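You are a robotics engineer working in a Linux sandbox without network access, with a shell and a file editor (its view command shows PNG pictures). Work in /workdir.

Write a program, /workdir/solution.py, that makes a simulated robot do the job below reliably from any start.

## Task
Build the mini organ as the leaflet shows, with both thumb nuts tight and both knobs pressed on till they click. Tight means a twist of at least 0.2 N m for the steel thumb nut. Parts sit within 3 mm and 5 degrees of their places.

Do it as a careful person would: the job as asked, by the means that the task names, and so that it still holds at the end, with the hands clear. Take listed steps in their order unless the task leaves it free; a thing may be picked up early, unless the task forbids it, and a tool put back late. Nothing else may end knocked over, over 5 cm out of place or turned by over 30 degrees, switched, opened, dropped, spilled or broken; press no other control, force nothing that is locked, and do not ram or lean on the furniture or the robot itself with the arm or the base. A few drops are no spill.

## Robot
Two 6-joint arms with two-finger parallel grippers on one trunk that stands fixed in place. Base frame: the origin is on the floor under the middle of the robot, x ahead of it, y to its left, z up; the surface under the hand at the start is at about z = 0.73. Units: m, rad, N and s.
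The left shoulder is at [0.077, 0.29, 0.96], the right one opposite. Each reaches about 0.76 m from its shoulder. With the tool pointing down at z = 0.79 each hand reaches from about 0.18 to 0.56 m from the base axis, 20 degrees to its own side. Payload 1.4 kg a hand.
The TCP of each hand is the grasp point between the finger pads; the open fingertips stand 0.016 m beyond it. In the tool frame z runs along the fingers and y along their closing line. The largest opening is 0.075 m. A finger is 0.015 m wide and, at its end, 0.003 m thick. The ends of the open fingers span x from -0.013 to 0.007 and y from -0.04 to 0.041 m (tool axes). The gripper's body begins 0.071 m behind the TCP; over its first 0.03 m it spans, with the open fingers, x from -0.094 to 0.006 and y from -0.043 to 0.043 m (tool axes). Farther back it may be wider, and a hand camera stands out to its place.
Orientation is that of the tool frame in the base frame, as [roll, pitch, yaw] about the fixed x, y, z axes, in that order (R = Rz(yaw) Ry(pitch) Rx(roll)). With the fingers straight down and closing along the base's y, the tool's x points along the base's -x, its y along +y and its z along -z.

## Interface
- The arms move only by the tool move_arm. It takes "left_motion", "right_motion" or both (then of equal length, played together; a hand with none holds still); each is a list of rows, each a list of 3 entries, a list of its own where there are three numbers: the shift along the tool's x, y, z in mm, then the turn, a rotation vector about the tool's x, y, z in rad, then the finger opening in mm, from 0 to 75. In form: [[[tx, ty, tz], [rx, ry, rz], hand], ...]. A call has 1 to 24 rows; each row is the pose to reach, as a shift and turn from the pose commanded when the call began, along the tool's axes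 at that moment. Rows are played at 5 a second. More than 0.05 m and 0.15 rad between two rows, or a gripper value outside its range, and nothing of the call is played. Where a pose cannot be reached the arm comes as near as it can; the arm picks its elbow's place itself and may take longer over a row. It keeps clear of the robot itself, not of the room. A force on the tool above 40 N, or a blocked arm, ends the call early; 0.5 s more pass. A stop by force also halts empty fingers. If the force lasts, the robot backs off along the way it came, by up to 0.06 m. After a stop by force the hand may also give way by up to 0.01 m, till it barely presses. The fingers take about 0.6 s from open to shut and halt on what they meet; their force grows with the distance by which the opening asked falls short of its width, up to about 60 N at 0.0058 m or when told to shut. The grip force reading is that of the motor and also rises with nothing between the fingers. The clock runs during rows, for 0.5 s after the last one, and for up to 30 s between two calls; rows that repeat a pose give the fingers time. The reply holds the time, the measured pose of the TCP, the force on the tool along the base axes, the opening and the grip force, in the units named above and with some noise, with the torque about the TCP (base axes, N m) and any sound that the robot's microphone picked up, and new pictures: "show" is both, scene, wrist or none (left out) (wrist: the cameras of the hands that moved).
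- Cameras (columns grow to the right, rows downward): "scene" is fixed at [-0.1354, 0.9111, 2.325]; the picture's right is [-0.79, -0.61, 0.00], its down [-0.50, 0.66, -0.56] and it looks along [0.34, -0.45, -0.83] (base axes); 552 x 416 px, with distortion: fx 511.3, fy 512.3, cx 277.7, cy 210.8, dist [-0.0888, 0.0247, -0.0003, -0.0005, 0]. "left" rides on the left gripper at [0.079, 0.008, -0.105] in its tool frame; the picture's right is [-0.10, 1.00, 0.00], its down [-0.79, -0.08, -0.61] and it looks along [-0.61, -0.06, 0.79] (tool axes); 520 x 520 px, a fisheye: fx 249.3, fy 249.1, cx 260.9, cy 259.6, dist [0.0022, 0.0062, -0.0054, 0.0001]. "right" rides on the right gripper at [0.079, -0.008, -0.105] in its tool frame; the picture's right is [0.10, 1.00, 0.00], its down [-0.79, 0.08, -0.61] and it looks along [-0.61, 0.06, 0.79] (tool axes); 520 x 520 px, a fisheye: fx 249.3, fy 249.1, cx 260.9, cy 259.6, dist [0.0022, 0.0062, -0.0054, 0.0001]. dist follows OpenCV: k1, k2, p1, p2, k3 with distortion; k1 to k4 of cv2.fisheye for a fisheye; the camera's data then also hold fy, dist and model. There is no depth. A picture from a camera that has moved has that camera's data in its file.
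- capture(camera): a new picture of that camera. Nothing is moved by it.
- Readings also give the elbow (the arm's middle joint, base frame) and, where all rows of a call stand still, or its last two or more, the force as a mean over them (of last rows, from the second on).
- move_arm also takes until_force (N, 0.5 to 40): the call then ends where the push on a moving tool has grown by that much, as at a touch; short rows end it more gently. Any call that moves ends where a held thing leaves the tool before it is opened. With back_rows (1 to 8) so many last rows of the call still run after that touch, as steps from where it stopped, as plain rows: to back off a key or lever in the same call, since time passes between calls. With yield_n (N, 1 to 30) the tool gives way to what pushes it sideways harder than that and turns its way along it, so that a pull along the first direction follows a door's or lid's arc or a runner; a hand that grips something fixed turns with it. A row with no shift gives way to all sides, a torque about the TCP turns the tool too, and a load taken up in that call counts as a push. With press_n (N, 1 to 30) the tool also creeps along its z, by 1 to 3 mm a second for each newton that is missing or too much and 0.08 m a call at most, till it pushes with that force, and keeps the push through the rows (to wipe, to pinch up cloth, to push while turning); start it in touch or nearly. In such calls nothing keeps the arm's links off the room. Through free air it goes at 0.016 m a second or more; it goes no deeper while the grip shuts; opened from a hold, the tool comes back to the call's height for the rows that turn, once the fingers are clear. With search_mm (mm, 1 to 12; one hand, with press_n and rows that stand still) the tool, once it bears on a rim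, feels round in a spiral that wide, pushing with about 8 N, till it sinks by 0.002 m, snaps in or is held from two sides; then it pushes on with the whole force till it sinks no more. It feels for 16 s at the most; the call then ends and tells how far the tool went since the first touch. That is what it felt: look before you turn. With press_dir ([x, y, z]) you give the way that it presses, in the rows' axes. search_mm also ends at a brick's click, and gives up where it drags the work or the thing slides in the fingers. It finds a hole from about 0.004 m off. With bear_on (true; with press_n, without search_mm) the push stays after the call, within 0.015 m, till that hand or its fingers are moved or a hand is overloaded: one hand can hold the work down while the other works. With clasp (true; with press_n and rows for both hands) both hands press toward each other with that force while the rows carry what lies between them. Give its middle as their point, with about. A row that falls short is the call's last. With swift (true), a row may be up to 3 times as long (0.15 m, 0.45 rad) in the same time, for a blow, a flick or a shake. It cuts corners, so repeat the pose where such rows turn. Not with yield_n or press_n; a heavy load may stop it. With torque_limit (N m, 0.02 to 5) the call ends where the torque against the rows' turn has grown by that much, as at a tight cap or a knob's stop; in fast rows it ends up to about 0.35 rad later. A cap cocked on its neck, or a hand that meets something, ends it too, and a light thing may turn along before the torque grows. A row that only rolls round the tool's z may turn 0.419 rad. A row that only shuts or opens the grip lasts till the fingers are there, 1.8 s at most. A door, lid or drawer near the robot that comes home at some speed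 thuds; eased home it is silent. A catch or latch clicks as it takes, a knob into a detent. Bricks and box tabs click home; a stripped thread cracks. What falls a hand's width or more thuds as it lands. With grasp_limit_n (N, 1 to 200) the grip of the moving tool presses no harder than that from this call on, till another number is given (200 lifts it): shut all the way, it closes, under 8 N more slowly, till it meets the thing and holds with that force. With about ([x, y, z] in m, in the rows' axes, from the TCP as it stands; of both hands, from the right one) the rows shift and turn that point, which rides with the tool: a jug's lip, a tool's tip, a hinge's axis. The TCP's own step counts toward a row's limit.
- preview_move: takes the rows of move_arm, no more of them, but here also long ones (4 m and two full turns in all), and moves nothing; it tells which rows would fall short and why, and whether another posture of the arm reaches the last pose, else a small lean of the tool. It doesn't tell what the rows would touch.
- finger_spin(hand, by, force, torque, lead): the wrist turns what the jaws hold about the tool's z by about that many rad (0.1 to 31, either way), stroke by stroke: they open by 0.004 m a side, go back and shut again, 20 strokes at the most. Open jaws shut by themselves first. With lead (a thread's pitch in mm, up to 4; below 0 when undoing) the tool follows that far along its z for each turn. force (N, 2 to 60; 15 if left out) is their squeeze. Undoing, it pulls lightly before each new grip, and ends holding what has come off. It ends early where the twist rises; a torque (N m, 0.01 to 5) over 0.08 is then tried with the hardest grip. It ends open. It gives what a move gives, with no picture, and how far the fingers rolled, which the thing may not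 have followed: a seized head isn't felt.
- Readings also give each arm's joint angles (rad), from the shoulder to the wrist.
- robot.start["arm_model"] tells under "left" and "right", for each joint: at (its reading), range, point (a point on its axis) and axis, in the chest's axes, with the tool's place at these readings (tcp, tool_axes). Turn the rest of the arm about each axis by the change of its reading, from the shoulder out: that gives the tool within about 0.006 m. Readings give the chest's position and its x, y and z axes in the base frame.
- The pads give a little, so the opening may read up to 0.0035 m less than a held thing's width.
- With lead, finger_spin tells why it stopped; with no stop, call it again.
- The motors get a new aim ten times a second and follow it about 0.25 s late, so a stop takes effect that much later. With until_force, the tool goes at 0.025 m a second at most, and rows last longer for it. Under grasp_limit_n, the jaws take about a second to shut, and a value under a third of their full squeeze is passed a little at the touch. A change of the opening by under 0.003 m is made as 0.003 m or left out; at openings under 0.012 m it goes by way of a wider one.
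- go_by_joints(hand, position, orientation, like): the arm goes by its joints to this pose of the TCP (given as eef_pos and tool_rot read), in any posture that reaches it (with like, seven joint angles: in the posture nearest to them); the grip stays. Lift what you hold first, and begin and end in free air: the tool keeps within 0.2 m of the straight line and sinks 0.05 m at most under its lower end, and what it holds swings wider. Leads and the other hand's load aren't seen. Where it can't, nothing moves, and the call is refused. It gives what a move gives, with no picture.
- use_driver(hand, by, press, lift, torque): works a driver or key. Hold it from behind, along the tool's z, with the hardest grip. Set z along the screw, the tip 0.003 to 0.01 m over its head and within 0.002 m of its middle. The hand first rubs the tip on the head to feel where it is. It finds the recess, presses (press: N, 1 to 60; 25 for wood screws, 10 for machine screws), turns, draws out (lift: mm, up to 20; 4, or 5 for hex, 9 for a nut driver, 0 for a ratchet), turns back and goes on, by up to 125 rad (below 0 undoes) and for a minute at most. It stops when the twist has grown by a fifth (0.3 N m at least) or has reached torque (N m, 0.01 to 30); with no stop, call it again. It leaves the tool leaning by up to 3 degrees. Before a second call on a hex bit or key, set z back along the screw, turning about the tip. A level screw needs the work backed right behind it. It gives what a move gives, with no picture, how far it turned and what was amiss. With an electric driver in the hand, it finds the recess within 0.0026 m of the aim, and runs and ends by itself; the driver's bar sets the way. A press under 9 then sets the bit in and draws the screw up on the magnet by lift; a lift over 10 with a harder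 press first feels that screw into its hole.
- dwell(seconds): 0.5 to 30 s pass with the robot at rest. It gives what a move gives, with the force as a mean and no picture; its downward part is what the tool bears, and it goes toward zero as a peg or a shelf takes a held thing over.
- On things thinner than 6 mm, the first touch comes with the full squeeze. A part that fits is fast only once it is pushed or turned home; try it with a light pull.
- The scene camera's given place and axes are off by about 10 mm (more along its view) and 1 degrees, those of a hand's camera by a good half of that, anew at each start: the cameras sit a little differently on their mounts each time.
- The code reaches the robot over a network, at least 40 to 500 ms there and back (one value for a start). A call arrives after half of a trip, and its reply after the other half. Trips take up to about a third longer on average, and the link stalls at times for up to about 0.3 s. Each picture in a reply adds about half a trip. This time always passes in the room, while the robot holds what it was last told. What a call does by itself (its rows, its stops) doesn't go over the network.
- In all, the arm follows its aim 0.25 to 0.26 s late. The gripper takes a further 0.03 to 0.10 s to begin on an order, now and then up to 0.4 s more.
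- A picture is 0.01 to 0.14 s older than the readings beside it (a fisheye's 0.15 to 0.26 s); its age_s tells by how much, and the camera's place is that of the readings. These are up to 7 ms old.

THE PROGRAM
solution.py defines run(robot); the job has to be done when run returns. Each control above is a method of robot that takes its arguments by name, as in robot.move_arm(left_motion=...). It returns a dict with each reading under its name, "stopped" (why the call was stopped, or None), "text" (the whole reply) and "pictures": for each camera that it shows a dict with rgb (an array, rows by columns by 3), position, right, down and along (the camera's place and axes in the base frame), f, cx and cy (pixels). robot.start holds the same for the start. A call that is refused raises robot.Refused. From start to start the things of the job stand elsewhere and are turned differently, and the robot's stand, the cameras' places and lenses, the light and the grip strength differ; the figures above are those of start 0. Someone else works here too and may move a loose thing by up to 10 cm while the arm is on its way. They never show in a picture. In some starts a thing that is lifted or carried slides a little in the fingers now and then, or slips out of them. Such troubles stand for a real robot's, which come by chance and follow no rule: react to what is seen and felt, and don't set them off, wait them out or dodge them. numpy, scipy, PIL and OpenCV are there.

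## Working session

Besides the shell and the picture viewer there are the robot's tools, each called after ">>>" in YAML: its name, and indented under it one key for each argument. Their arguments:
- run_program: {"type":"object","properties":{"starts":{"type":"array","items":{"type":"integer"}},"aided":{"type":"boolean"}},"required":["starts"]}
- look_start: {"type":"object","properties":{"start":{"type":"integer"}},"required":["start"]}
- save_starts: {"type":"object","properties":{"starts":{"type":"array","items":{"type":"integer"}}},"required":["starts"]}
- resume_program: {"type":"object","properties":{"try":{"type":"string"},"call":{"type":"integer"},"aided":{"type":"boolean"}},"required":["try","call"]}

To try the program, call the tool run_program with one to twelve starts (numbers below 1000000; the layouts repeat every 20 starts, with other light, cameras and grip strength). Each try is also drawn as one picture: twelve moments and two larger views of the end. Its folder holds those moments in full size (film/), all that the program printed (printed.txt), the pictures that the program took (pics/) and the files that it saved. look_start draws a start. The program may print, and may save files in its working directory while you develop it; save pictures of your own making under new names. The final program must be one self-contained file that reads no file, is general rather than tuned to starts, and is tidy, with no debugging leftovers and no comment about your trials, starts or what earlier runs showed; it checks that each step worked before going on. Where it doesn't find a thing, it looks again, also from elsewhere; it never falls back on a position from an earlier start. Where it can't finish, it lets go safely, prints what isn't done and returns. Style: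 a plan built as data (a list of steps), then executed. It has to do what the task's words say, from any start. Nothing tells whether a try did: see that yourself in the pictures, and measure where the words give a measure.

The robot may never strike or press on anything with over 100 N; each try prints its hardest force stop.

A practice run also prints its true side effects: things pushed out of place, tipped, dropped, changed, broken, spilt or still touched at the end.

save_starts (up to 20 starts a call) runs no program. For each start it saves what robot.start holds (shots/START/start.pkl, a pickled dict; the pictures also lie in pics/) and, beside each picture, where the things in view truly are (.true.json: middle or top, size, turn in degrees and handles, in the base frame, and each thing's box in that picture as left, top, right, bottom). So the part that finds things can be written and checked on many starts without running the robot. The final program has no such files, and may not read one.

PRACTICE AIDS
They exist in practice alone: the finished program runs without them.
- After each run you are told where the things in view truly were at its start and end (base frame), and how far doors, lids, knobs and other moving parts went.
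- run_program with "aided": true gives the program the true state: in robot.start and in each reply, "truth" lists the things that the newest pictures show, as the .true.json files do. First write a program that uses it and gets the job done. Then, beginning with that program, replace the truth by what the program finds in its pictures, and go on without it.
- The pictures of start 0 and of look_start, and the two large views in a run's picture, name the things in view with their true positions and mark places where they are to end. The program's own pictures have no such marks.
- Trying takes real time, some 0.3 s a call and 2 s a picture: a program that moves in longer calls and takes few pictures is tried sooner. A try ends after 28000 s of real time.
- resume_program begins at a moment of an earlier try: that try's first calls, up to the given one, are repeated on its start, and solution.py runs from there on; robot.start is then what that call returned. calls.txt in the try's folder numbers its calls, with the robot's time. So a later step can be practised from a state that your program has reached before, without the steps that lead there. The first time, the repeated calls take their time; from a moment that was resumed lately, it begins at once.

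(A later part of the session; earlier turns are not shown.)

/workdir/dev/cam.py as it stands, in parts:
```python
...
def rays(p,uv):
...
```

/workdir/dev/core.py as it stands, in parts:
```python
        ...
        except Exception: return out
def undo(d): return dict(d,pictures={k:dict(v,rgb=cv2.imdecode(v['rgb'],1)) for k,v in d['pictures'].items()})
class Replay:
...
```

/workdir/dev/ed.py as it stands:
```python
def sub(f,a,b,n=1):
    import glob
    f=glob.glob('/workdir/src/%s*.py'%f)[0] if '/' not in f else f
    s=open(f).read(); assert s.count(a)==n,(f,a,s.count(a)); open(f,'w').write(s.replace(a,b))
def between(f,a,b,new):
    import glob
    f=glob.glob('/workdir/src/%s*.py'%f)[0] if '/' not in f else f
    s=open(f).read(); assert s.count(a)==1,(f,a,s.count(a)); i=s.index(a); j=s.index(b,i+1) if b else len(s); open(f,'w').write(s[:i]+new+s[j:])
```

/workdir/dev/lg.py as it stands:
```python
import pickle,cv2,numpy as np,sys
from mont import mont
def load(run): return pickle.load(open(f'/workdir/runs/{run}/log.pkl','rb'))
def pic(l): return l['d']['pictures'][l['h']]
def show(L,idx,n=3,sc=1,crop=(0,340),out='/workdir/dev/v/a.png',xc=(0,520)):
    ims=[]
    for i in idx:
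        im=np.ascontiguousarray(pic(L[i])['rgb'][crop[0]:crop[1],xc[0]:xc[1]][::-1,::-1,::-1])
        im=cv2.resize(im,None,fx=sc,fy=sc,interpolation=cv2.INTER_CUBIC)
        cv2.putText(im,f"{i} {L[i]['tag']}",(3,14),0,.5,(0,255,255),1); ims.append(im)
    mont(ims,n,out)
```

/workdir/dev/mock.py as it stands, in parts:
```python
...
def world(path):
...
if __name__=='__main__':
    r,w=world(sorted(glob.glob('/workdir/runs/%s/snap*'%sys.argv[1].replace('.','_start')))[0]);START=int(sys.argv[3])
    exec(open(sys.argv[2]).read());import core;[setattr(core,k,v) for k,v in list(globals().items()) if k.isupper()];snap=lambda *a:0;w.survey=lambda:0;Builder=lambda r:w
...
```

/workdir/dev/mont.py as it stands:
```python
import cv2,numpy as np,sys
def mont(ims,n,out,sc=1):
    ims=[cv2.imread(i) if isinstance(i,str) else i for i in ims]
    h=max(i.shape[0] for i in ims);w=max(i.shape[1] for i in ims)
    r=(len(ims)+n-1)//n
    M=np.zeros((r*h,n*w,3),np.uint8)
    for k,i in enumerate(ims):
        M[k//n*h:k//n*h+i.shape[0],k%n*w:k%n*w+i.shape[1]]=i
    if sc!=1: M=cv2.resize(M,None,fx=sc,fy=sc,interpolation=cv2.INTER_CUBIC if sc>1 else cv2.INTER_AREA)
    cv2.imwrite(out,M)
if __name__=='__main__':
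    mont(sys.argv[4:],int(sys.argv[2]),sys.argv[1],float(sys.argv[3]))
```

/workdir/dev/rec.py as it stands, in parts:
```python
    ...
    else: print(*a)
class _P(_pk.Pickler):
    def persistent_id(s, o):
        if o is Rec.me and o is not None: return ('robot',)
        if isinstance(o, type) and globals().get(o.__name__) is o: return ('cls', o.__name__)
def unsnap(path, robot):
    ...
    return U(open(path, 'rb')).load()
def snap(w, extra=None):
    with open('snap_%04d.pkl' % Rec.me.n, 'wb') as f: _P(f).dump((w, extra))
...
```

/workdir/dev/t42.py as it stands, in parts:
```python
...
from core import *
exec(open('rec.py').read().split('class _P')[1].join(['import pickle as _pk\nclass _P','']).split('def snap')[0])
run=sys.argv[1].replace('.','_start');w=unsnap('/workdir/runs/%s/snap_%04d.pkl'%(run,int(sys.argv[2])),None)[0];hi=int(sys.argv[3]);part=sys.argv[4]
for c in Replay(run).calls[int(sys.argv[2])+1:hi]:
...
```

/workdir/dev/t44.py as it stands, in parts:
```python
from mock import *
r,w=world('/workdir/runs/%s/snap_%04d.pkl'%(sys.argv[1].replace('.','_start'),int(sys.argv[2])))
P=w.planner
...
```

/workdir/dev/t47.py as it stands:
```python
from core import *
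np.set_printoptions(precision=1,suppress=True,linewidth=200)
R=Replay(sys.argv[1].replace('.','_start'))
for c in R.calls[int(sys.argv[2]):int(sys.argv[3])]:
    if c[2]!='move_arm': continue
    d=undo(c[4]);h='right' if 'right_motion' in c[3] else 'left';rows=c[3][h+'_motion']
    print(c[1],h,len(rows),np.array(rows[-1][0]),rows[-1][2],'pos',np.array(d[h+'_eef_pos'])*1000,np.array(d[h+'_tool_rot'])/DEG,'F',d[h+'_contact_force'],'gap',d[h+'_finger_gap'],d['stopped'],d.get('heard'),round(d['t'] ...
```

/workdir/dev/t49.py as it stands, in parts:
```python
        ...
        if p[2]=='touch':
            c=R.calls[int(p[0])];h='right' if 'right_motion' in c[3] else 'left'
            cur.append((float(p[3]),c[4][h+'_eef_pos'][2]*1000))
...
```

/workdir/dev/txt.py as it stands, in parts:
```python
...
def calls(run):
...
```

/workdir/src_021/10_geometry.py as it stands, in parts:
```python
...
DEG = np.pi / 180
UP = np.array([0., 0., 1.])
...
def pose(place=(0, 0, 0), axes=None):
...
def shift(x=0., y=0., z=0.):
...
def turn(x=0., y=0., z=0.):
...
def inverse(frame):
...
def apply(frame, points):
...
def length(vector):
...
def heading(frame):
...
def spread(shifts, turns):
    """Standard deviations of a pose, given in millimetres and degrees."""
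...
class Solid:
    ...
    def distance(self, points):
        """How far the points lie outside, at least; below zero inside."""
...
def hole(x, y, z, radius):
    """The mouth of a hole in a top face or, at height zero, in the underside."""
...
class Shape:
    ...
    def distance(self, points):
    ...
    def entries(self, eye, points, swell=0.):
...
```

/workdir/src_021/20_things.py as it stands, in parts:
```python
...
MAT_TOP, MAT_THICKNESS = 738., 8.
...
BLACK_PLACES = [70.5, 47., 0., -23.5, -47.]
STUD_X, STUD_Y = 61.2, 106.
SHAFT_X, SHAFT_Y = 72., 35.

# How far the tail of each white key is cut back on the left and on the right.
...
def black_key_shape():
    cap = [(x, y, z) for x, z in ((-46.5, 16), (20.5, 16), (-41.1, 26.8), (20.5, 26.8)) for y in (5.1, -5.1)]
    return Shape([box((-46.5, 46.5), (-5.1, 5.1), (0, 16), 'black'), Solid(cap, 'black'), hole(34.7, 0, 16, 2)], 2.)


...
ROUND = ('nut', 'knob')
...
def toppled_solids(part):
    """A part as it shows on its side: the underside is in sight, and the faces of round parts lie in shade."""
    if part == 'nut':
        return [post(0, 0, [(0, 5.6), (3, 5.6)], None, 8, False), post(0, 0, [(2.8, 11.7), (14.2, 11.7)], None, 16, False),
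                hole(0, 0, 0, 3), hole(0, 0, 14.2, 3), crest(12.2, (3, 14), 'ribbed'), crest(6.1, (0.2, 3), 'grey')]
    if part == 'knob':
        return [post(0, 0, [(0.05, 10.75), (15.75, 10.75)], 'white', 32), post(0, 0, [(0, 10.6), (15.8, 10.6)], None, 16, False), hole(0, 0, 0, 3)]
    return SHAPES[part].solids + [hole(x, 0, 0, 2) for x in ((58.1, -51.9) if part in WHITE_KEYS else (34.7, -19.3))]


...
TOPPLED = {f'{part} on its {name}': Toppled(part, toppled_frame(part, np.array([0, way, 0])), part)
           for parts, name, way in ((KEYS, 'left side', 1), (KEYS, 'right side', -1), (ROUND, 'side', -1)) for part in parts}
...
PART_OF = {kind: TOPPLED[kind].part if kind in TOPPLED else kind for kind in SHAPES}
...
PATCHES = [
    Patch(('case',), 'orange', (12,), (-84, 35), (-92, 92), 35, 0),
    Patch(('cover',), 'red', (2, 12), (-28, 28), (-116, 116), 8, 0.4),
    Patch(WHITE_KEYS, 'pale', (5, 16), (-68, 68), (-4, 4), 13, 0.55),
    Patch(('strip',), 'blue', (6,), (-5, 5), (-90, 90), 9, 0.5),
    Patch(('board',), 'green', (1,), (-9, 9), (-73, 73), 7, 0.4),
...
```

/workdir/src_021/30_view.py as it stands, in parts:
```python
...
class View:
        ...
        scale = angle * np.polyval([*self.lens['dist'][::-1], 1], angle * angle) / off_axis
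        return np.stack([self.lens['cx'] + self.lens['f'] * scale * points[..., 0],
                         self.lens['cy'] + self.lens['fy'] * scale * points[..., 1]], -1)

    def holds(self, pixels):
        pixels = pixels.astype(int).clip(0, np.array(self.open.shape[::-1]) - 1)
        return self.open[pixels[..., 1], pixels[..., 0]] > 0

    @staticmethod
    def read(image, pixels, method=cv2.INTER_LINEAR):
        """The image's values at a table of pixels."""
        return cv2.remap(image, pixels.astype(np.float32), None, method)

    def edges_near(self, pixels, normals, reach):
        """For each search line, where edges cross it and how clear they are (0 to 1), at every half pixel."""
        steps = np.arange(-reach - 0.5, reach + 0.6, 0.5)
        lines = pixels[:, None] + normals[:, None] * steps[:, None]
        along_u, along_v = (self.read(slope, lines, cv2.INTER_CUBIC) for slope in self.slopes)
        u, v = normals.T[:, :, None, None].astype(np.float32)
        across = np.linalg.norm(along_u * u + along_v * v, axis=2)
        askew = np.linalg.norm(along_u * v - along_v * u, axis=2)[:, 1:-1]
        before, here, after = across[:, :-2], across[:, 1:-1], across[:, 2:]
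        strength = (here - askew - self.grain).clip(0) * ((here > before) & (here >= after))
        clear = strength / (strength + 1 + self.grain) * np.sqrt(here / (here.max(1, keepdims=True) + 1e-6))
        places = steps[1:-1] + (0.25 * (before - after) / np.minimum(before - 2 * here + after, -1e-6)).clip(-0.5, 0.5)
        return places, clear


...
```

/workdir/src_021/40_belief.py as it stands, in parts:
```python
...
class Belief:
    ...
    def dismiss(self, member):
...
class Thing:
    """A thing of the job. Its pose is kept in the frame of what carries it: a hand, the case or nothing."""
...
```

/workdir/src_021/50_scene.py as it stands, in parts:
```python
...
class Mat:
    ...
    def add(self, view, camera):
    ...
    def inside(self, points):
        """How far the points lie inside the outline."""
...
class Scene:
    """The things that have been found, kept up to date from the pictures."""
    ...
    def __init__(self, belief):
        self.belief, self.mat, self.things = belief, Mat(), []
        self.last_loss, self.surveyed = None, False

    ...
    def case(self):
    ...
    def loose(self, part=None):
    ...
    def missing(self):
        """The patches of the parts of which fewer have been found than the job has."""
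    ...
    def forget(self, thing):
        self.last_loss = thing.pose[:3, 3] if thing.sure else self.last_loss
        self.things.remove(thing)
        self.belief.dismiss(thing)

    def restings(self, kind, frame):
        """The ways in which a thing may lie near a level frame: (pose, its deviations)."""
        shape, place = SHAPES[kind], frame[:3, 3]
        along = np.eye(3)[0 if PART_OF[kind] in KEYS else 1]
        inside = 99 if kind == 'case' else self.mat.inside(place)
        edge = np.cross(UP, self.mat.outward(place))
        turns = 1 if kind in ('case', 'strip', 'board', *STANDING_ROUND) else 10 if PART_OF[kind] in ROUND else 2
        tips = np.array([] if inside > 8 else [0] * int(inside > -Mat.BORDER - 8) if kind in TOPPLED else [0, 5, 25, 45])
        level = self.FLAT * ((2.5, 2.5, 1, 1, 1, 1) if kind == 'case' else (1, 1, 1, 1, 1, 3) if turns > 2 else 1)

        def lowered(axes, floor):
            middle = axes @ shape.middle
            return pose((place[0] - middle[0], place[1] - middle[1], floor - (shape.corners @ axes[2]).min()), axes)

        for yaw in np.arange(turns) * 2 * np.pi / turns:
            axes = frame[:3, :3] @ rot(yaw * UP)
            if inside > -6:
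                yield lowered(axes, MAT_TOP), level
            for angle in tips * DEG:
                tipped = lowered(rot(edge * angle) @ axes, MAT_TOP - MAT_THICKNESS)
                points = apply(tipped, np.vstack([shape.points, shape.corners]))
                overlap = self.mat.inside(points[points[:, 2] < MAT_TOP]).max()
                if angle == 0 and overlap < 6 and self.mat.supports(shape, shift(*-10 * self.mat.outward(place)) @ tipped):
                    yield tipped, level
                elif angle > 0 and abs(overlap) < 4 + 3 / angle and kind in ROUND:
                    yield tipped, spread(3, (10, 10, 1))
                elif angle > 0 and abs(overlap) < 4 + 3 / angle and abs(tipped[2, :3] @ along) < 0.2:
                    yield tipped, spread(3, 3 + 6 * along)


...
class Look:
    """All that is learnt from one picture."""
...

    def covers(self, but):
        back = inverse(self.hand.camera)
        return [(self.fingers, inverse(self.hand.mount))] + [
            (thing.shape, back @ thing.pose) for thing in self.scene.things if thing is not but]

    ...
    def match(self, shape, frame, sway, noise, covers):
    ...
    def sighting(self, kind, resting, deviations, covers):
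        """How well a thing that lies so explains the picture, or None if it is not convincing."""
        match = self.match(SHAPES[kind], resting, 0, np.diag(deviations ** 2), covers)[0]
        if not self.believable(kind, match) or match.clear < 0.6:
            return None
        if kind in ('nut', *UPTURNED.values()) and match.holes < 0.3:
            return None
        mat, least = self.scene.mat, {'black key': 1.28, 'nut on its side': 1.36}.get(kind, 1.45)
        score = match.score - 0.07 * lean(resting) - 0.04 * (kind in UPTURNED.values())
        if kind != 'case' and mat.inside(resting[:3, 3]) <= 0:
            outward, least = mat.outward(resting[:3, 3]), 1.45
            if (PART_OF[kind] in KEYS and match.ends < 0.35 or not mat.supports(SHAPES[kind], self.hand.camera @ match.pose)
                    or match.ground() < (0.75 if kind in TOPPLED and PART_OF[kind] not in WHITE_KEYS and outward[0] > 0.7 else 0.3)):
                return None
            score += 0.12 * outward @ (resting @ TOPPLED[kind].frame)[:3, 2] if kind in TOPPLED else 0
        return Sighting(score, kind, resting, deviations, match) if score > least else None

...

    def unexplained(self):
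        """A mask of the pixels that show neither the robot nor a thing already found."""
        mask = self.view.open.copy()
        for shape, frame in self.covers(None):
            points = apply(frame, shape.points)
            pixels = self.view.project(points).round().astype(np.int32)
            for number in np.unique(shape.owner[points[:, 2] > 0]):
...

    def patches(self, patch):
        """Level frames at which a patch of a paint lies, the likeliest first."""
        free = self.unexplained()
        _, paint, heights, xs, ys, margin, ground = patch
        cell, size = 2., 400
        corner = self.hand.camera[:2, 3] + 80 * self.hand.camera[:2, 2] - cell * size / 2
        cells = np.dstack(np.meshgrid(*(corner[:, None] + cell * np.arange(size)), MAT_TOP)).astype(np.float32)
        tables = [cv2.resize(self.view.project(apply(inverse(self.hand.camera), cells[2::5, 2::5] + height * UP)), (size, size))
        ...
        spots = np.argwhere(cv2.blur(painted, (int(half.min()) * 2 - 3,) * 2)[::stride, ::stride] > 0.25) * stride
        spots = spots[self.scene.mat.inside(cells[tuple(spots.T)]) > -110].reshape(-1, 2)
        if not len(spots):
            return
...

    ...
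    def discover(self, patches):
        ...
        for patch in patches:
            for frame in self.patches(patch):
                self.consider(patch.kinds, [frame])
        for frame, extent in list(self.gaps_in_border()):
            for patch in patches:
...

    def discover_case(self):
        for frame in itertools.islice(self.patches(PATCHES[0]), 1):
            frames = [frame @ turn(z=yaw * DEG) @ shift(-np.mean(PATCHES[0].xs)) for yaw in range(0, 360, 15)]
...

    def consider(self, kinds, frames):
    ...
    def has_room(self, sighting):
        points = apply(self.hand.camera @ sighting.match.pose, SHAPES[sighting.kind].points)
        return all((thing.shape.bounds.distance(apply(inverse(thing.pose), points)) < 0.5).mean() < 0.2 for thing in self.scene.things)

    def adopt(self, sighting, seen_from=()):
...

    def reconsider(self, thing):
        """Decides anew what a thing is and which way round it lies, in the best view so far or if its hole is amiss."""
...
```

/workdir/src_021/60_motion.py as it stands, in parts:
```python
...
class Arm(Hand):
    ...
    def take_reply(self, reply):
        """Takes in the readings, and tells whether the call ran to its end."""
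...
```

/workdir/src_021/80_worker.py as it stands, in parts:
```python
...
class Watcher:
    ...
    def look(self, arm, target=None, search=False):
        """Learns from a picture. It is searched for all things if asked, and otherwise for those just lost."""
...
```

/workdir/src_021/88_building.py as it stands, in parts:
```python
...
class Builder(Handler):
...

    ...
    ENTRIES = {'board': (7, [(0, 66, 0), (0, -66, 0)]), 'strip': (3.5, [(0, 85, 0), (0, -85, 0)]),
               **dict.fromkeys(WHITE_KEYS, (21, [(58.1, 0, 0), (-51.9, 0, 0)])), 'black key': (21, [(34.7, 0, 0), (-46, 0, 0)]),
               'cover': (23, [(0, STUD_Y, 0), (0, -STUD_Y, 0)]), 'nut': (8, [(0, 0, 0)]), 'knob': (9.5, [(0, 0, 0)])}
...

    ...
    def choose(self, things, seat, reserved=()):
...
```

```bash
cd /workdir/dev; python t47.py 021.168 269 274; grep -A3 "^271" ../runs/021_start168/notes.txt | cut -c1-900 | head -3; python v.py -s 1.2 -n 3 021.168:241,242,243,244,246,262
```

```text
269 right 1 [0. 0. 0.] 36.3 pos [ 225.5 -263.   765.4] [174.9 -26.5  93.7] F [0.5, 0.3, 0.4] gap 0.0366 None None 781.8
270 right 9 [  57.6   33.1 -107.5] 36.3 pos [ 249.  -259.9  888.1] [174.8 -26.6  93.6] F [-0.5, -0.5, 0.2] gap 0.0366 None None 784.2
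271 right 18 [ 10.8 -34.8  -2.2] 75.0 pos [ 213.5 -249.1  890.4] [162.9  -3.4 169.1] F [0.5, 0.8, -1.5] gap 0.0746 None None 791.0
272 right 1 [0. 0. 0.] 75.0 pos [ 213.5 -249.1  890.4] [162.9  -3.4 169. ] F [-0.4, -0.3, 0.0] gap 0.0746 None None 791.8
271   791 STOP move_arm None t: 791.0 | left_eef_pos: [0.2681, 0.3953, 0.937] | left_tool_rot: [-3.105, 0.119, -2.843] | left_contact_force: [-0.2, -0.1, -0.1] | left_wrist_torque: [-0.01, -0.03, 0.0] | left_finger_gap: 0.0146 | left_grip_fo
273   792 pick black key True moved [ 0.3  0.1  0.  -0.   0.   0. ] miss [-33.2   5.1  51.1]
273   792 PICK FAILED black key
021.168 241 [('case', None, '0.62 0.66 0.94 0.50 0.57 0.54')]
021.168 242 [('case', None, '0.66 0.66 0.98 0.50 0.26 0.86')]
021.168 244 [('case', None, '0.65 0.68 0.94 0.50 0.61 0.45')]
021.168 244 [('case', None, '0.65 0.68 0.94 0.50 0.61 0.45')]
021.168 246 [('case', None, '0.62 0.67 0.95 0.50 0.57 0.53')]
021.168 262 [('case', None, '0.64 0.67 0.98 0.50 0.29 0.65')]
```

View /workdir/dev/v/a.png

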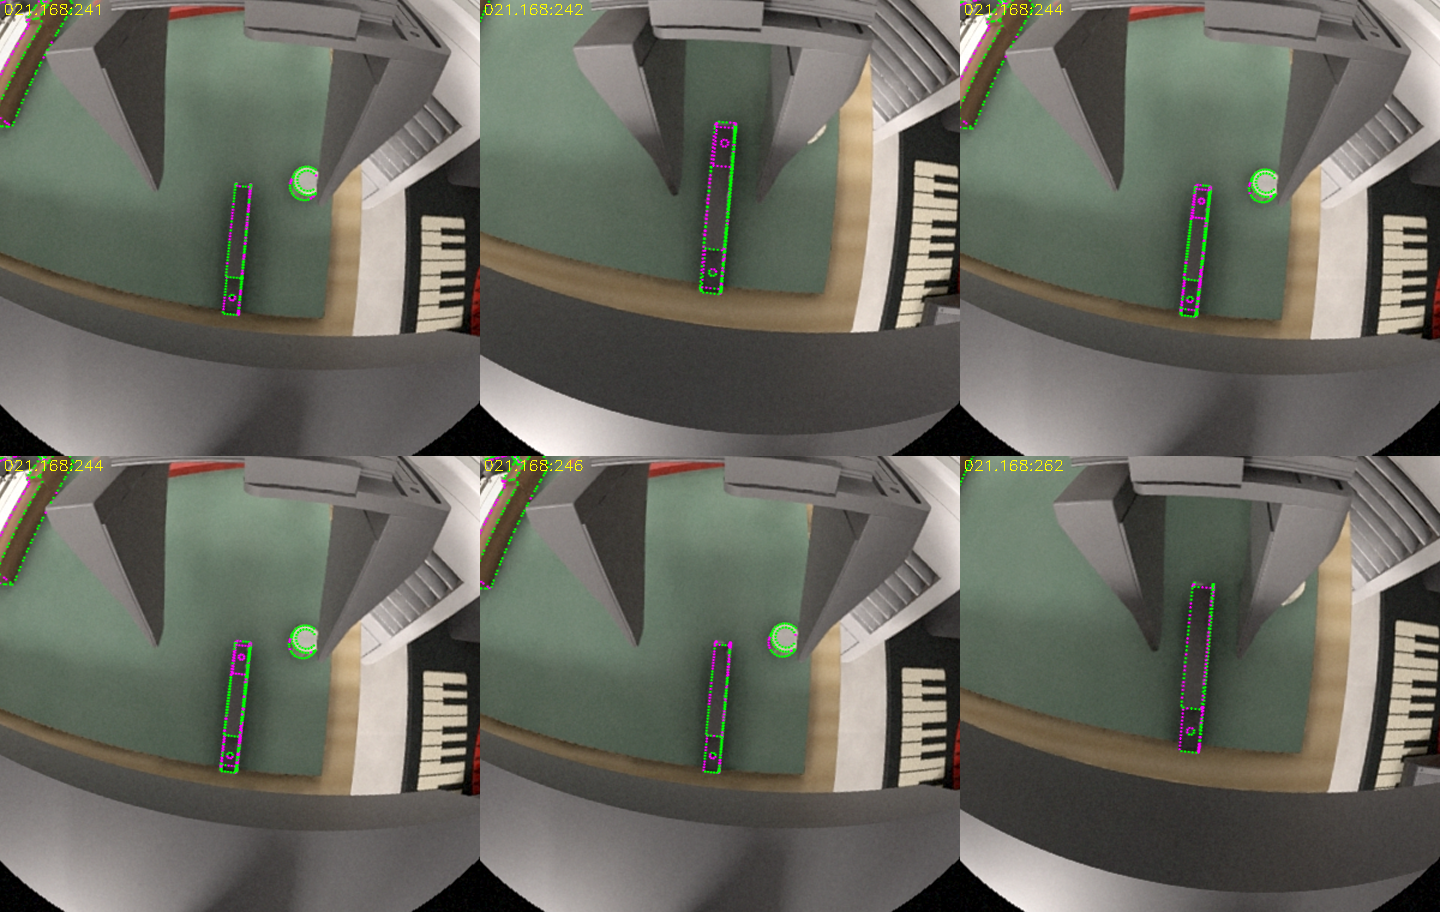

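```bash
cd /workdir/dev; cat > t50.py <<'E'
"""t50.py run snap hi part : replay, with all sightings printed"""
from core import *
exec(open('rec.py').read().split('class _P')[1].join(['import pickle as _pk\nclass _P','']).split('def snap')[0])
run=sys.argv[1].replace('.','_start');w=unsnap('/workdir/runs/%s/snap_%04d.pkl'%(run,int(sys.argv[2])),None)[0];hi=int(sys.argv[3]);part=sys.argv[4]
f=lambda m:'%.2f(e%.2f p%.2f c%.2f h%.2f sh%.2f su%.1f d%.4f)'%(m.score,m.edges,m.paint,m.clear,m.holes,m.shown,m.surprise,m.detail)
_s=Look.sighting
def s(self,kind,resting,*a):
    r=_s(self,kind,resting,*a)
    if PART_OF[kind]==part and r: print('      ',kind,round(heading(resting)/DEG),f(r.match))
    return r
Look.sighting=s
for c in Replay(run).calls[int(sys.argv[2])+1:hi]:
    if c[2]!='move_arm': continue
    d=undo(c[4]);a=w.arms['right_motion' in c[3]];a.take_reply(d)
    if not d['pictures']: continue
    t=min(w.scene.loose(part),key=lambda t:length((t.pose-a.pose)[:2,3]),default=None)
    k=w.look(a,t)
    print(c[1],[(x.kind,x in w.scene.things,x in k.found,x.pose[:3,3].round().tolist(),round(heading(x.pose)/DEG),f(m),round(x.best_view,4)) for x,m in k.matches.items() if x.part==part])
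E
python t50.py 021.168 239 263 "black key"; python - <<'E'
import sys; sys.argv=['']
from core import *
print(Replay('021_start168').calls[271][4]['text'][-900:])
E
```

```text
241 [('black key', True, True, [216.0, -297.0, 738.0], -179, '1.43(e0.54 p0.82 c0.64 h1.00 sh1.00 su0.7 d0.0045)', np.float64(0.0056))]
       black key -179 1.30(e0.59 p0.80 c0.62 h0.00 sh1.00 su1.0 d0.0057)
       black key 1 1.38(e0.60 p0.76 c0.66 h0.44 sh1.00 su0.5 d0.0057)
242 [('black key', False, False, [216.0, -297.0, 738.0], -179, '1.36(e0.64 p0.79 c0.66 h0.00 sh1.00 su0.5 d0.0057)', np.float64(0.0057)), ('black key', True, False, [217.0, -298.0, 738.0], 1, '1.38(e0.60 p0.76 c0.66 h0.44 sh1.00 su0.5 d0.0057)', np.float64(0.0057))]
       black key 1 1.28(e0.56 p0.81 c0.64 h0.00 sh1.00 su0.5 d0.0044)
       black key -179 1.46(e0.58 p0.81 c0.65 h1.00 sh1.00 su0.4 d0.0044)
244 [('black key', False, False, [217.0, -298.0, 738.0], 1, '1.27(e0.54 p0.81 c0.65 h0.00 sh1.00 su1.4 d0.0044)', np.float64(0.0057)), ('black key', True, False, [216.0, -298.0, 738.0], -180, '1.46(e0.58 p0.81 c0.65 h1.00 sh1.00 su0.4 d0.0044)', np.float64(0.0044))]
246 [('black key', True, True, [216.0, -298.0, 738.0], -179, '1.40(e0.54 p0.81 c0.62 h1.00 sh1.00 su0.6 d0.0044)', np.float64(0.0044))]
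       black key -179 1.31(e0.57 p0.78 c0.70 h0.00 sh1.00 su0.5 d0.0058)
       black key 1 1.33(e0.59 p0.77 c0.71 h0.00 sh1.00 su0.9 d0.0057)
247 [('black key', False, False, [216.0, -298.0, 738.0], -179, '1.29(e0.58 p0.74 c0.68 h0.00 sh1.00 su1.2 d0.0058)', np.float64(0.0058)), ('black key', True, False, [217.0, -297.0, 738.0], 2, '1.33(e0.59 p0.77 c0.71 h0.00 sh1.00 su0.9 d0.0057)', np.float64(0.0057))]
       black key -178 1.44(e0.56 p0.84 c0.62 h1.00 sh1.00 su0.3 d0.0044)
249 [('black key', False, False, [217.0, -297.0, 738.0], 2, '1.27(e0.54 p0.85 c0.62 h0.00 sh1.00 su0.3 d0.0044)', np.float64(0.0057)), ('black key', True, False, [216.0, -297.0, 738.0], -178, '1.44(e0.56 p0.84 c0.62 h1.00 sh1.00 su0.3 d0.0044)', np.float64(0.0044))]
251 [('black key', True, True, [216.0, -297.0, 738.0], -178, '1.46(e0.58 p0.83 c0.64 h1.00 sh1.00 su2.1 d0.0044)', np.float64(0.0044))]
       black key -178 1.34(e0.63 p0.74 c0.67 h0.00 sh1.00 su1.9 d0.0057)
       black key 2 1.36(e0.59 p0.76 c0.70 h0.30 sh1.00 su1.0 d0.0057)
252 [('black key', False, False, [216.0, -297.0, 738.0], -178, '1.31(e0.60 p0.74 c0.69 h0.00 sh1.00 su1.9 d0.0057)', np.float64(0.0057)), ('black key', True, False, [217.0, -297.0, 738.0], 2, '1.36(e0.59 p0.76 c0.70 h0.30 sh1.00 su1.0 d0.0057)', np.float64(0.0057))]
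       black key 2 1.31(e0.57 p0.78 c0.63 h0.26 sh1.00 su0.6 d0.0045)
       black key -178 1.47(e0.59 p0.83 c0.64 h1.00 sh1.00 su0.5 d0.0045)
254 [('black key', False, False, [217.0, -297.0, 738.0], 2, '1.30(e0.57 p0.84 c0.64 h0.00 sh1.00 su0.8 d0.0045)', np.float64(0.0057)), ('black key', True, False, [216.0, -297.0, 738.0], -178, '1.47(e0.59 p0.83 c0.64 h1.00 sh1.00 su0.5 d0.0045)', np.float64(0.0045))]
256 [('black key', True, True, [216.0, -297.0, 738.0], -178, '1.51(e0.63 p0.83 c0.63 h1.00 sh1.00 su0.7 d0.0044)', np.float64(0.0045))]
       black key -178 1.31(e0.59 p0.76 c0.69 h0.00 sh1.00 su0.9 d0.0057)
       black key 2 1.36(e0.58 p0.76 c0.71 h0.34 sh1.00 su0.7 d0.0057)
257 [('black key', False, False, [216.0, -297.0, 738.0], -178, '1.32(e0.60 p0.77 c0.68 h0.00 sh1.00 su1.0 d0.0057)', np.float64(0.0057)), ('black key', True, False, [217.0, -297.0, 738.0], 2, '1.36(e0.58 p0.76 c0.71 h0.34 sh1.00 su0.7 d0.0057)', np.float64(0.0057))]
       black key 2 1.29(e0.54 p0.85 c0.64 h0.00 sh1.00 su0.1 d0.0044)
       black key -178 1.49(e0.59 p0.84 c0.65 h1.00 sh1.00 su0.4 d0.0045)
259 [('black key', False, False, [217.0, -297.0, 738.0], 2, '1.30(e0.55 p0.85 c0.65 h0.00 sh1.00 su0.6 d0.0044)', np.float64(0.0057)), ('black key', True, False, [216.0, -298.0, 738.0], -178, '1.49(e0.59 p0.84 c0.65 h1.00 sh1.00 su0.4 d0.0045)', np.float64(0.0045))]
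261 [('black key', True, True, [216.0, -297.0, 738.0], -178, '1.43(e0.55 p0.83 c0.62 h1.00 sh1.00 su0.6 d0.0044)', np.float64(0.0045))]
       black key -178 1.37(e0.65 p0.74 c0.71 h0.00 sh1.00 su1.4 d0.0057)
       black key 2 1.32(e0.59 p0.75 c0.72 h0.00 sh1.00 su0.3 d0.0057)
262 [('black key', True, True, [216.0, -297.0, 738.0], -178, '1.25(e0.55 p0.71 c0.70 h0.00 sh1.00 su1.3 d0.0057)', np.float64(0.0057))]
, 0.3953, 0.937]
left_tool_rot: [-3.105, 0.119, -2.843]
left_contact_force: [-0.2, -0.1, -0.1]
left_wrist_torque: [-0.01, -0.03, 0.0]
left_finger_gap: 0.0146
left_grip_force: 0.1
left_joint angles: [-0.442, -0.089, 0.0, 2.068, 1.051, 1.517, -0.141]
left_elbow: [0.057, 0.2991, 1.223]
right_eef_pos: [0.2135, -0.2491, 0.8904]
right_tool_rot: [2.843, -0.059, 2.951]
right_contact_force: [0.5, 0.8, -1.5]
right_wrist_torque: [0.04, 0.0, -0.02]
right_finger_gap: 0.0746
right_grip_force: 0.0
right_joint angles: [-0.035, -0.211, 0.0, 2.419, 0.944, 1.267, 0.164]
right_elbow: [0.0251, -0.299, 1.2179]
right hand out of reach, approached as far as the arm can: row 14 (row 14: the arm would meet the robot's body; short by 0.001 m and 0.07 rad)
right joints allow a turn about the tool's z of: [1.745, 0.0]
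chest position: [-0.0, 0.0, 0.9599]
chest axes: [[1.0, 0.0, 0.0], [0.0, 1.0, 0.0], [0.0, 0.0, 1.0]]
```

```bash
cd /workdir/dev; python v.py -s 4 -n 4 -r -c 90,260,230,290 021.168:241,242,247,262
```

```text
(no output)
```

View /workdir/dev/v/a.png

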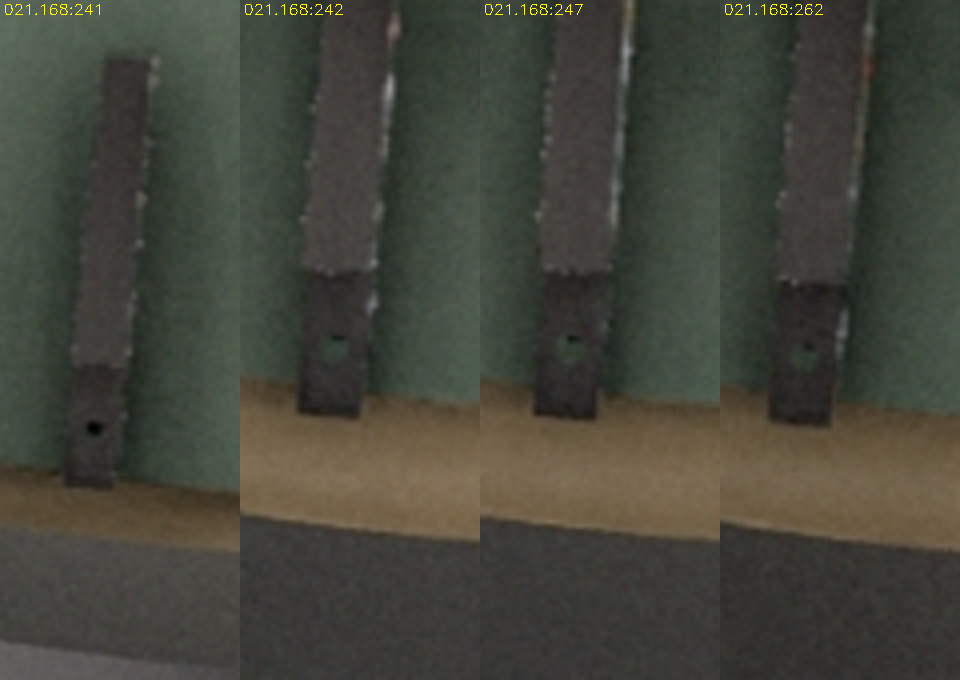

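```bash
cd /workdir/dev; diff -rq ../src ../src_021; python - <<'E'
from ed import *
between('50','    @staticmethod\n    def telling','    def reconsider','''    @staticmethod
    def telling(kind, match):
        """How well a view shows which way round a thing lies.

        Of most things on their side only the faces tell that, and a hole is not dark to an eye straight over it.
        """
        x, y, z = abs(match.eye)
        if PART_OF[kind] == 'black key':
            return match.detail * (kind in TOPPLED or np.hypot(x - BLACK_HOLE, y) > 0.17 * z)
        return match.detail * (np.clip(4 * y / length(match.eye) - 0.6, 0, 1.2) if kind.endswith('side') else 1)

''')
sub('20',"STUD_X, STUD_Y = 61.2, 106.\n","STUD_X, STUD_Y = 61.2, 106.\nBLACK_HOLE = 34.7\n")
sub('20',"hole(34.7, 0, 16, 2)","hole(BLACK_HOLE, 0, 16, 2)")
sub('20',"else (34.7, -19.3))","else (BLACK_HOLE, -19.3))")
sub('88',"[(34.7, 0, 0), (-46","[(BLACK_HOLE, 0, 0), (-46")
sub('50',"self.last_loss, self.surveyed = None, False","self.last_loss, self.surveyed, self.lost_over_case = None, False, set()")
sub('50',"""        self.things.remove(thing)
        self.belief.dismiss(thing)
""","""        self.things.remove(thing)
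        self.belief.dismiss(thing)
        if thing.sure and thing.pose[2, 3] > MAT_TOP + 8 and self.over_case(thing.pose[:3, 3], 40):
            self.lost_over_case.add(thing.part)

    def over_case(self, place, margin=0):
        return bool(self.case) and (abs(apply(inverse(self.case.pose), place)) < self.case.shape.high + margin)[:2].all()

    def work_height(self, points):
        \"\"\"How high over the mat the case and what is fitted into it reach, under each of the points.\"\"\"
        feet, far = points * (1, 1, 0) + MAT_TOP * UP, 1e5
        shares = [thing.shape.entries(apply(back, self.case.pose[:3, 3] + far * UP), apply(back, feet)).min(0)
                  for thing in self.things if self.case in (thing, thing.parent) for back in [inverse(thing.pose)]]
        return far * (1 - np.min(shares, axis=0).clip(0, 1))
""")
sub('50',"""        level = self.FLAT * ((2.5, 2.5, 1, 1, 1, 1) if kind == 'case' else (1, 1, 1, 1, 1, 3) if turns > 2 else 1)
""","""        level = self.FLAT * ((2.5, 2.5, 1, 1, 1, 1) if kind == 'case' else (1, 1, 1, 1, 1, 3) if turns > 2 else 1)
        raised = np.median(self.work_height(apply(frame, shape.points))) if self.over_case(place) else 0
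        if raised > 5 and PART_OF[kind] not in ROUND:
            raised, level = raised + 2, spread(4, 4)
""")
sub('50',"yield lowered(axes, MAT_TOP), level","yield lowered(axes, MAT_TOP + raised), level")
sub('50',"""    def unexplained(self):
        \"\"\"A mask of the pixels that show neither the robot nor a thing already found.\"\"\"
        mask = self.view.open.copy()
        for shape, frame in self.covers(None):""","""    def unexplained(self, *but):
        \"\"\"A mask of the pixels that show neither the robot nor a thing already found.\"\"\"
        mask = self.view.open.copy()
        for shape, frame in self.covers(*but):""")
sub('50',"    def covers(self, but):","    def covers(self, *but):")
sub('50',"for thing in self.scene.things if thing is not but]","for thing in self.scene.things if thing not in but]")
sub('50',"""    def patches(self, patch):
        \"\"\"Level frames at which a patch of a paint lies, the likeliest first.\"\"\"
        free = self.unexplained()
""","""    def patches(self, patch, free, raised=0):
        \"\"\"Level frames, on the mat or raised on the case, at which a paint fills free pixels; the likeliest first.\"\"\"
""")
sub('50',"np.arange(size)), MAT_TOP)).astype","np.arange(size)), MAT_TOP + raised)).astype")
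sub('50',"""        spots = spots[self.scene.mat.inside(cells[tuple(spots.T)]) > -110].reshape(-1, 2)
""","""        places = cells[tuple(spots.T)]
        spots = spots[abs(self.scene.work_height(places) - raised) < 11 if raised else self.scene.mat.inside(places) > -110].reshape(-1, 2)
""")
sub('50',"""            for frame in self.patches(patch):
                self.consider(patch.kinds, [frame])
        for frame, extent""","""            for frame in self.patches(patch, self.unexplained()):
                self.consider(patch.kinds, [frame])
            if self.scene.lost_over_case & set(patch.kinds):
                self.discover_on_case(patch)
        for frame, extent""")
sub('50',"""    def discover_case(self):
        for frame in itertools.islice(self.patches(PATCHES[0]), 1):""","""    def discover_on_case(self, patch):
        \"\"\"Looks for a missing part on the floor of the case, on the keys and on the cover.\"\"\"
        alike = [kind for other in PATCHES if other.paint == patch.paint for kind in other.kinds]
        free = self.unexplained(*(thing for thing in self.scene.things if thing not in self.scene.loose() and thing.kind not in alike))
        for raised in (14, 36, 55):
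            for frame in itertools.islice(self.patches(patch._replace(ground=0), free, raised), 4):
                if patch in self.scene.missing():
                    self.consider(patch.kinds, [frame])

    def discover_case(self):
        for frame in itertools.islice(self.patches(PATCHES[0], self.unexplained()), 1):""")
sub('50',"""        return all((thing.shape.bounds.distance(apply(inverse(thing.pose), points)) < 0.5).mean() < 0.2 for thing in self.scene.things)
""","""        things = self.scene.loose() if sighting.resting[2, 3] > MAT_TOP + 10 else self.scene.things
        return all((thing.shape.bounds.distance(apply(inverse(thing.pose), points)) < 0.5).mean() < 0.2 for thing in things)
""")
E
grep -n "covers(None)\|\.patches(\|unexplained(" ../src/*.py *.py | cut -c1-150; grep -n "def unsnap" -A12 rec.py
```

```text
../src/50_scene.py:260:    def unexplained(self, *but):
../src/50_scene.py:317:        mat, free = self.scene.mat, self.unexplained()
../src/50_scene.py:331:            for frame in self.patches(patch, self.unexplained()):
../src/50_scene.py:343:        free = self.unexplained(*(thing for thing in self.scene.things if thing not in self.scene.loose() and thing.kind not in
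../src/50_scene.py:345:            for frame in itertools.islice(self.patches(patch._replace(ground=0), free, raised), 4):
../src/50_scene.py:350:        for frame in itertools.islice(self.patches(PATCHES[0], self.unexplained()), 1):
t15.py:8:        print(c[1],[(f[:2,3].round(),sc.mat.inside(f[:3,3]).round()) for f in k.patches(PATCHES[2]._replace(ground=0))],[(f[:2,3].round(),e) 
t43.py:9:    u=k.view.project(apply(inverse(a.camera),P+(0,0,20)));print(c[1],u,k.unexplained()[int(u[1]),int(u[0])],[(t.kind,t.pose[:2,3].round().tol
t43.py:11:        for f in k.patches(p):
t43.py:15:                    m=k.match(SHAPES['nut on its side'],r,0,np.diag(dv**2),k.covers(None))[0]
t8.py:11:    m=Match(k.view,SHAPES['case'],f,np.diag(spread(12,3)**2),k.covers(None)).fit();f=m.pose;print(m.edges,m.paint,offset(flat(535,-27,738,0),
37:def unsnap(path, robot):
38-    class U(_pk.Unpickler):
39-        def persistent_load(s, p): return robot if p[0] == 'robot' else globals()[p[1]]
40-    return U(open(path, 'rb')).load()
41-def snap(w, extra=None):
42-    with open('snap_%04d.pkl' % Rec.me.n, 'wb') as f: _P(f).dump((w, extra))
43-_look = Watcher.look
44-def _look2(self, arm, *a, **k):
45-    t0 = _time.process_time(); before = list(self.scene.things); look = _look(self, arm, *a, **k)
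46-    ms = [dict(kind=t.kind, parent=getattr(t.parent, 'kind', t.parent and 'hand'), ok=look.believable(t.kind, m), pose=m.pose, step=m.step, uv=m.search_lines()[0] if len(m.index) else [], hits=getattr(m, 'hits', []),
47-               sc=[m.edges, m.paint, m.clear, m.holes, m.shown, m.surprise]) for t, m in look.matches.items()]
48-    if before != self.scene.things: note('things +', [t.kind for t in self.scene.things if t not in before], '-', [t.kind for t in before if t not in self.scene.things])
49-    if Rec.me: _pk.dump(('look', Rec.me.picn[arm.name], arm.name, ms, dict(camera=arm.camera, tool=arm.pose, gap=arm.gap, errors=arm.errors.copy(), things=[(t.kind, t.pose, getattr(t.parent, 'kind', t.parent and 'hand')) for t in self.scene.things], cpu=_time.process_time() - t0)), Rec.me.f)
```

```bash
cd /workdir/dev; cat >> core.py <<'E'
Scene.lost_over_case=set(filter(None,os.environ.get('LOST','').split(',')))
E
LOST=strip python t42.py 021.170 73 92 strip; cat > t51.py <<'E'
"""false positives on the case: t51.py run  (every part counts as lost and missing)"""
from core import *
exec(open('rec.py').read().split('class _P')[1].join(['import pickle as _pk\nclass _P','']).split('def snap')[0])
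run=sys.argv[1].replace('.','_start');R=Replay(run);snaps=sorted(glob.glob('/workdir/runs/%s/snap*'%run));n=0;T=0
Scene.missing=lambda s:PATCHES[1:]
for path,nxt in zip(snaps,snaps[1:]):
    w=unsnap(nxt,None)[0];num=int(nxt[-8:-4])
    c=R.calls[num]
    if c[2]!='move_arm' or not c[4]['pictures']: continue
    a=w.arms['right_motion' in c[3]];k=Look(w.scene,a,undo(c[4])['pictures'][a.name]);before=list(w.scene.things);t0=time.time()
    for p in PATCHES[1:]: k.discover_on_case(p)
    n+=1;T+=time.time()-t0
    for t in w.scene.things:
        if t not in before: print(num,t.kind,(inverse(w.scene.case.pose)@t.pose)[:3,3].round(),round(k.matches[t].score,2))
print(run,n,'views %.1f s each'%(T/n))
E
python t51.py 021.171 & python t51.py 021.176; wait
```

```text
75 1.9s [('strip', [396.0, 316.0], 135, (2.03, 0.9, 0.5))]
76 1.6s [('strip', [396.0, 316.0], 135, (1.98, 0.88, 0.5))]
27 black key [ 99. -31.   3.] 1.36
021_start176 19 views 1.0 s each
67 black key [85. 45. 23.] 1.36
232 black key [25. -1. 42.] 1.36
021_start171 19 views 2.0 s eachTraceback (most recent call last):
  File "/workdir/dev/t42.py", line 10, in <module>
    before=list(w.scene.things);t0=time.time();k=w.look(a,search=True)
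                                                 ~~~~~~^^^^^^^^^^^^^^^
  File "/workdir/src/80_worker.py", line 16, in look
    look, known = Look(self.scene, arm, arm.picture()), len(self.scene.things)
                                        ~~~~~~~~~~~^^
  File "/workdir/src/60_motion.py", line 194, in picture
    self.play([self.command], touching=True)
    ~~~~~~~~~^^^^^^^^^^^^^^^^^^^^^^^^^^^^^^^
  File "/workdir/src/60_motion.py", line 108, in play
    reply = self.robot.move_arm(**{self.name + '_motion': rows}, **options)
            ^^^^^^^^^^^^^^^^^^^
AttributeError: 'NoneType' object has no attribute 'move_arm'
```

```bash
cd /workdir/dev; sed -i "s/if not d\['pictures'\]: continue/if not a.reply['pictures']: continue/" t42.py t50.py; python - <<'E'
from ed import *
sub('50',"""        mat, least = self.scene.mat, {'black key': 1.28, 'nut on its side': 1.36}.get(kind, 1.45)
""","""        mat, least = self.scene.mat, {'black key': 1.28, 'nut on its side': 1.36}.get(kind, 1.45)
        least += 0.17 * (kind == 'black key' and self.scene.over_case(resting[:3, 3], 10))
""")
E
LOST=strip python t42.py 021.170 73 92 strip; cat > t52.py <<'E'
from mock import *
r,w=world('/workdir/runs/021_start170/snap_0139.pkl');P=w.planner;seat=shift(-29,0,12)
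for loc in (seat,shift(0,0,1.5)@seat@turn(x=.016,z=.02),shift(-15,0,1.5)@seat@turn(x=.016,z=.1),shift(4,0,2)@seat@turn(y=.25)):
    t=Thing(w.belief,'strip',w.scene.case.pose@loc,spread(1,1));w.scene.things.append(t);w.choose([t],seat);w.scene.things.remove(t)
E
python t52.py
```

```text
75 1.9s [('strip', [396.0, 316.0], 135, (2.03, 0.9, 0.5))]
76 1.7s [('strip', [396.0, 316.0], 135, (1.98, 0.88, 0.5))]
84 0.6s []
86 3.1s [('strip', [334.0, -13.0], 0, (1.99, 0.09, 0.5))]
87 0.7s [('strip', [337.0, -13.0], -1, (1.83, 0.07, 0.5))]
89 0.6s [('strip', [336.0, -12.0], 0, (1.82, 0.04, 0.5))]
90 3.2s [('strip', [333.0, -12.0], 0, (2.0, 0.07, 0.5))]
PLAN None
PLAN ('strip', [333.0, -12.0], 'left', 'cost 1.9', [0.0, 0.0, 2.0], 'pitch 10', False)
PLAN ('strip', [318.0, -12.0], 'left', 'cost 1.0', [0.0, 0.0, 1.0], 'pitch 5', False)
PLAN None
```

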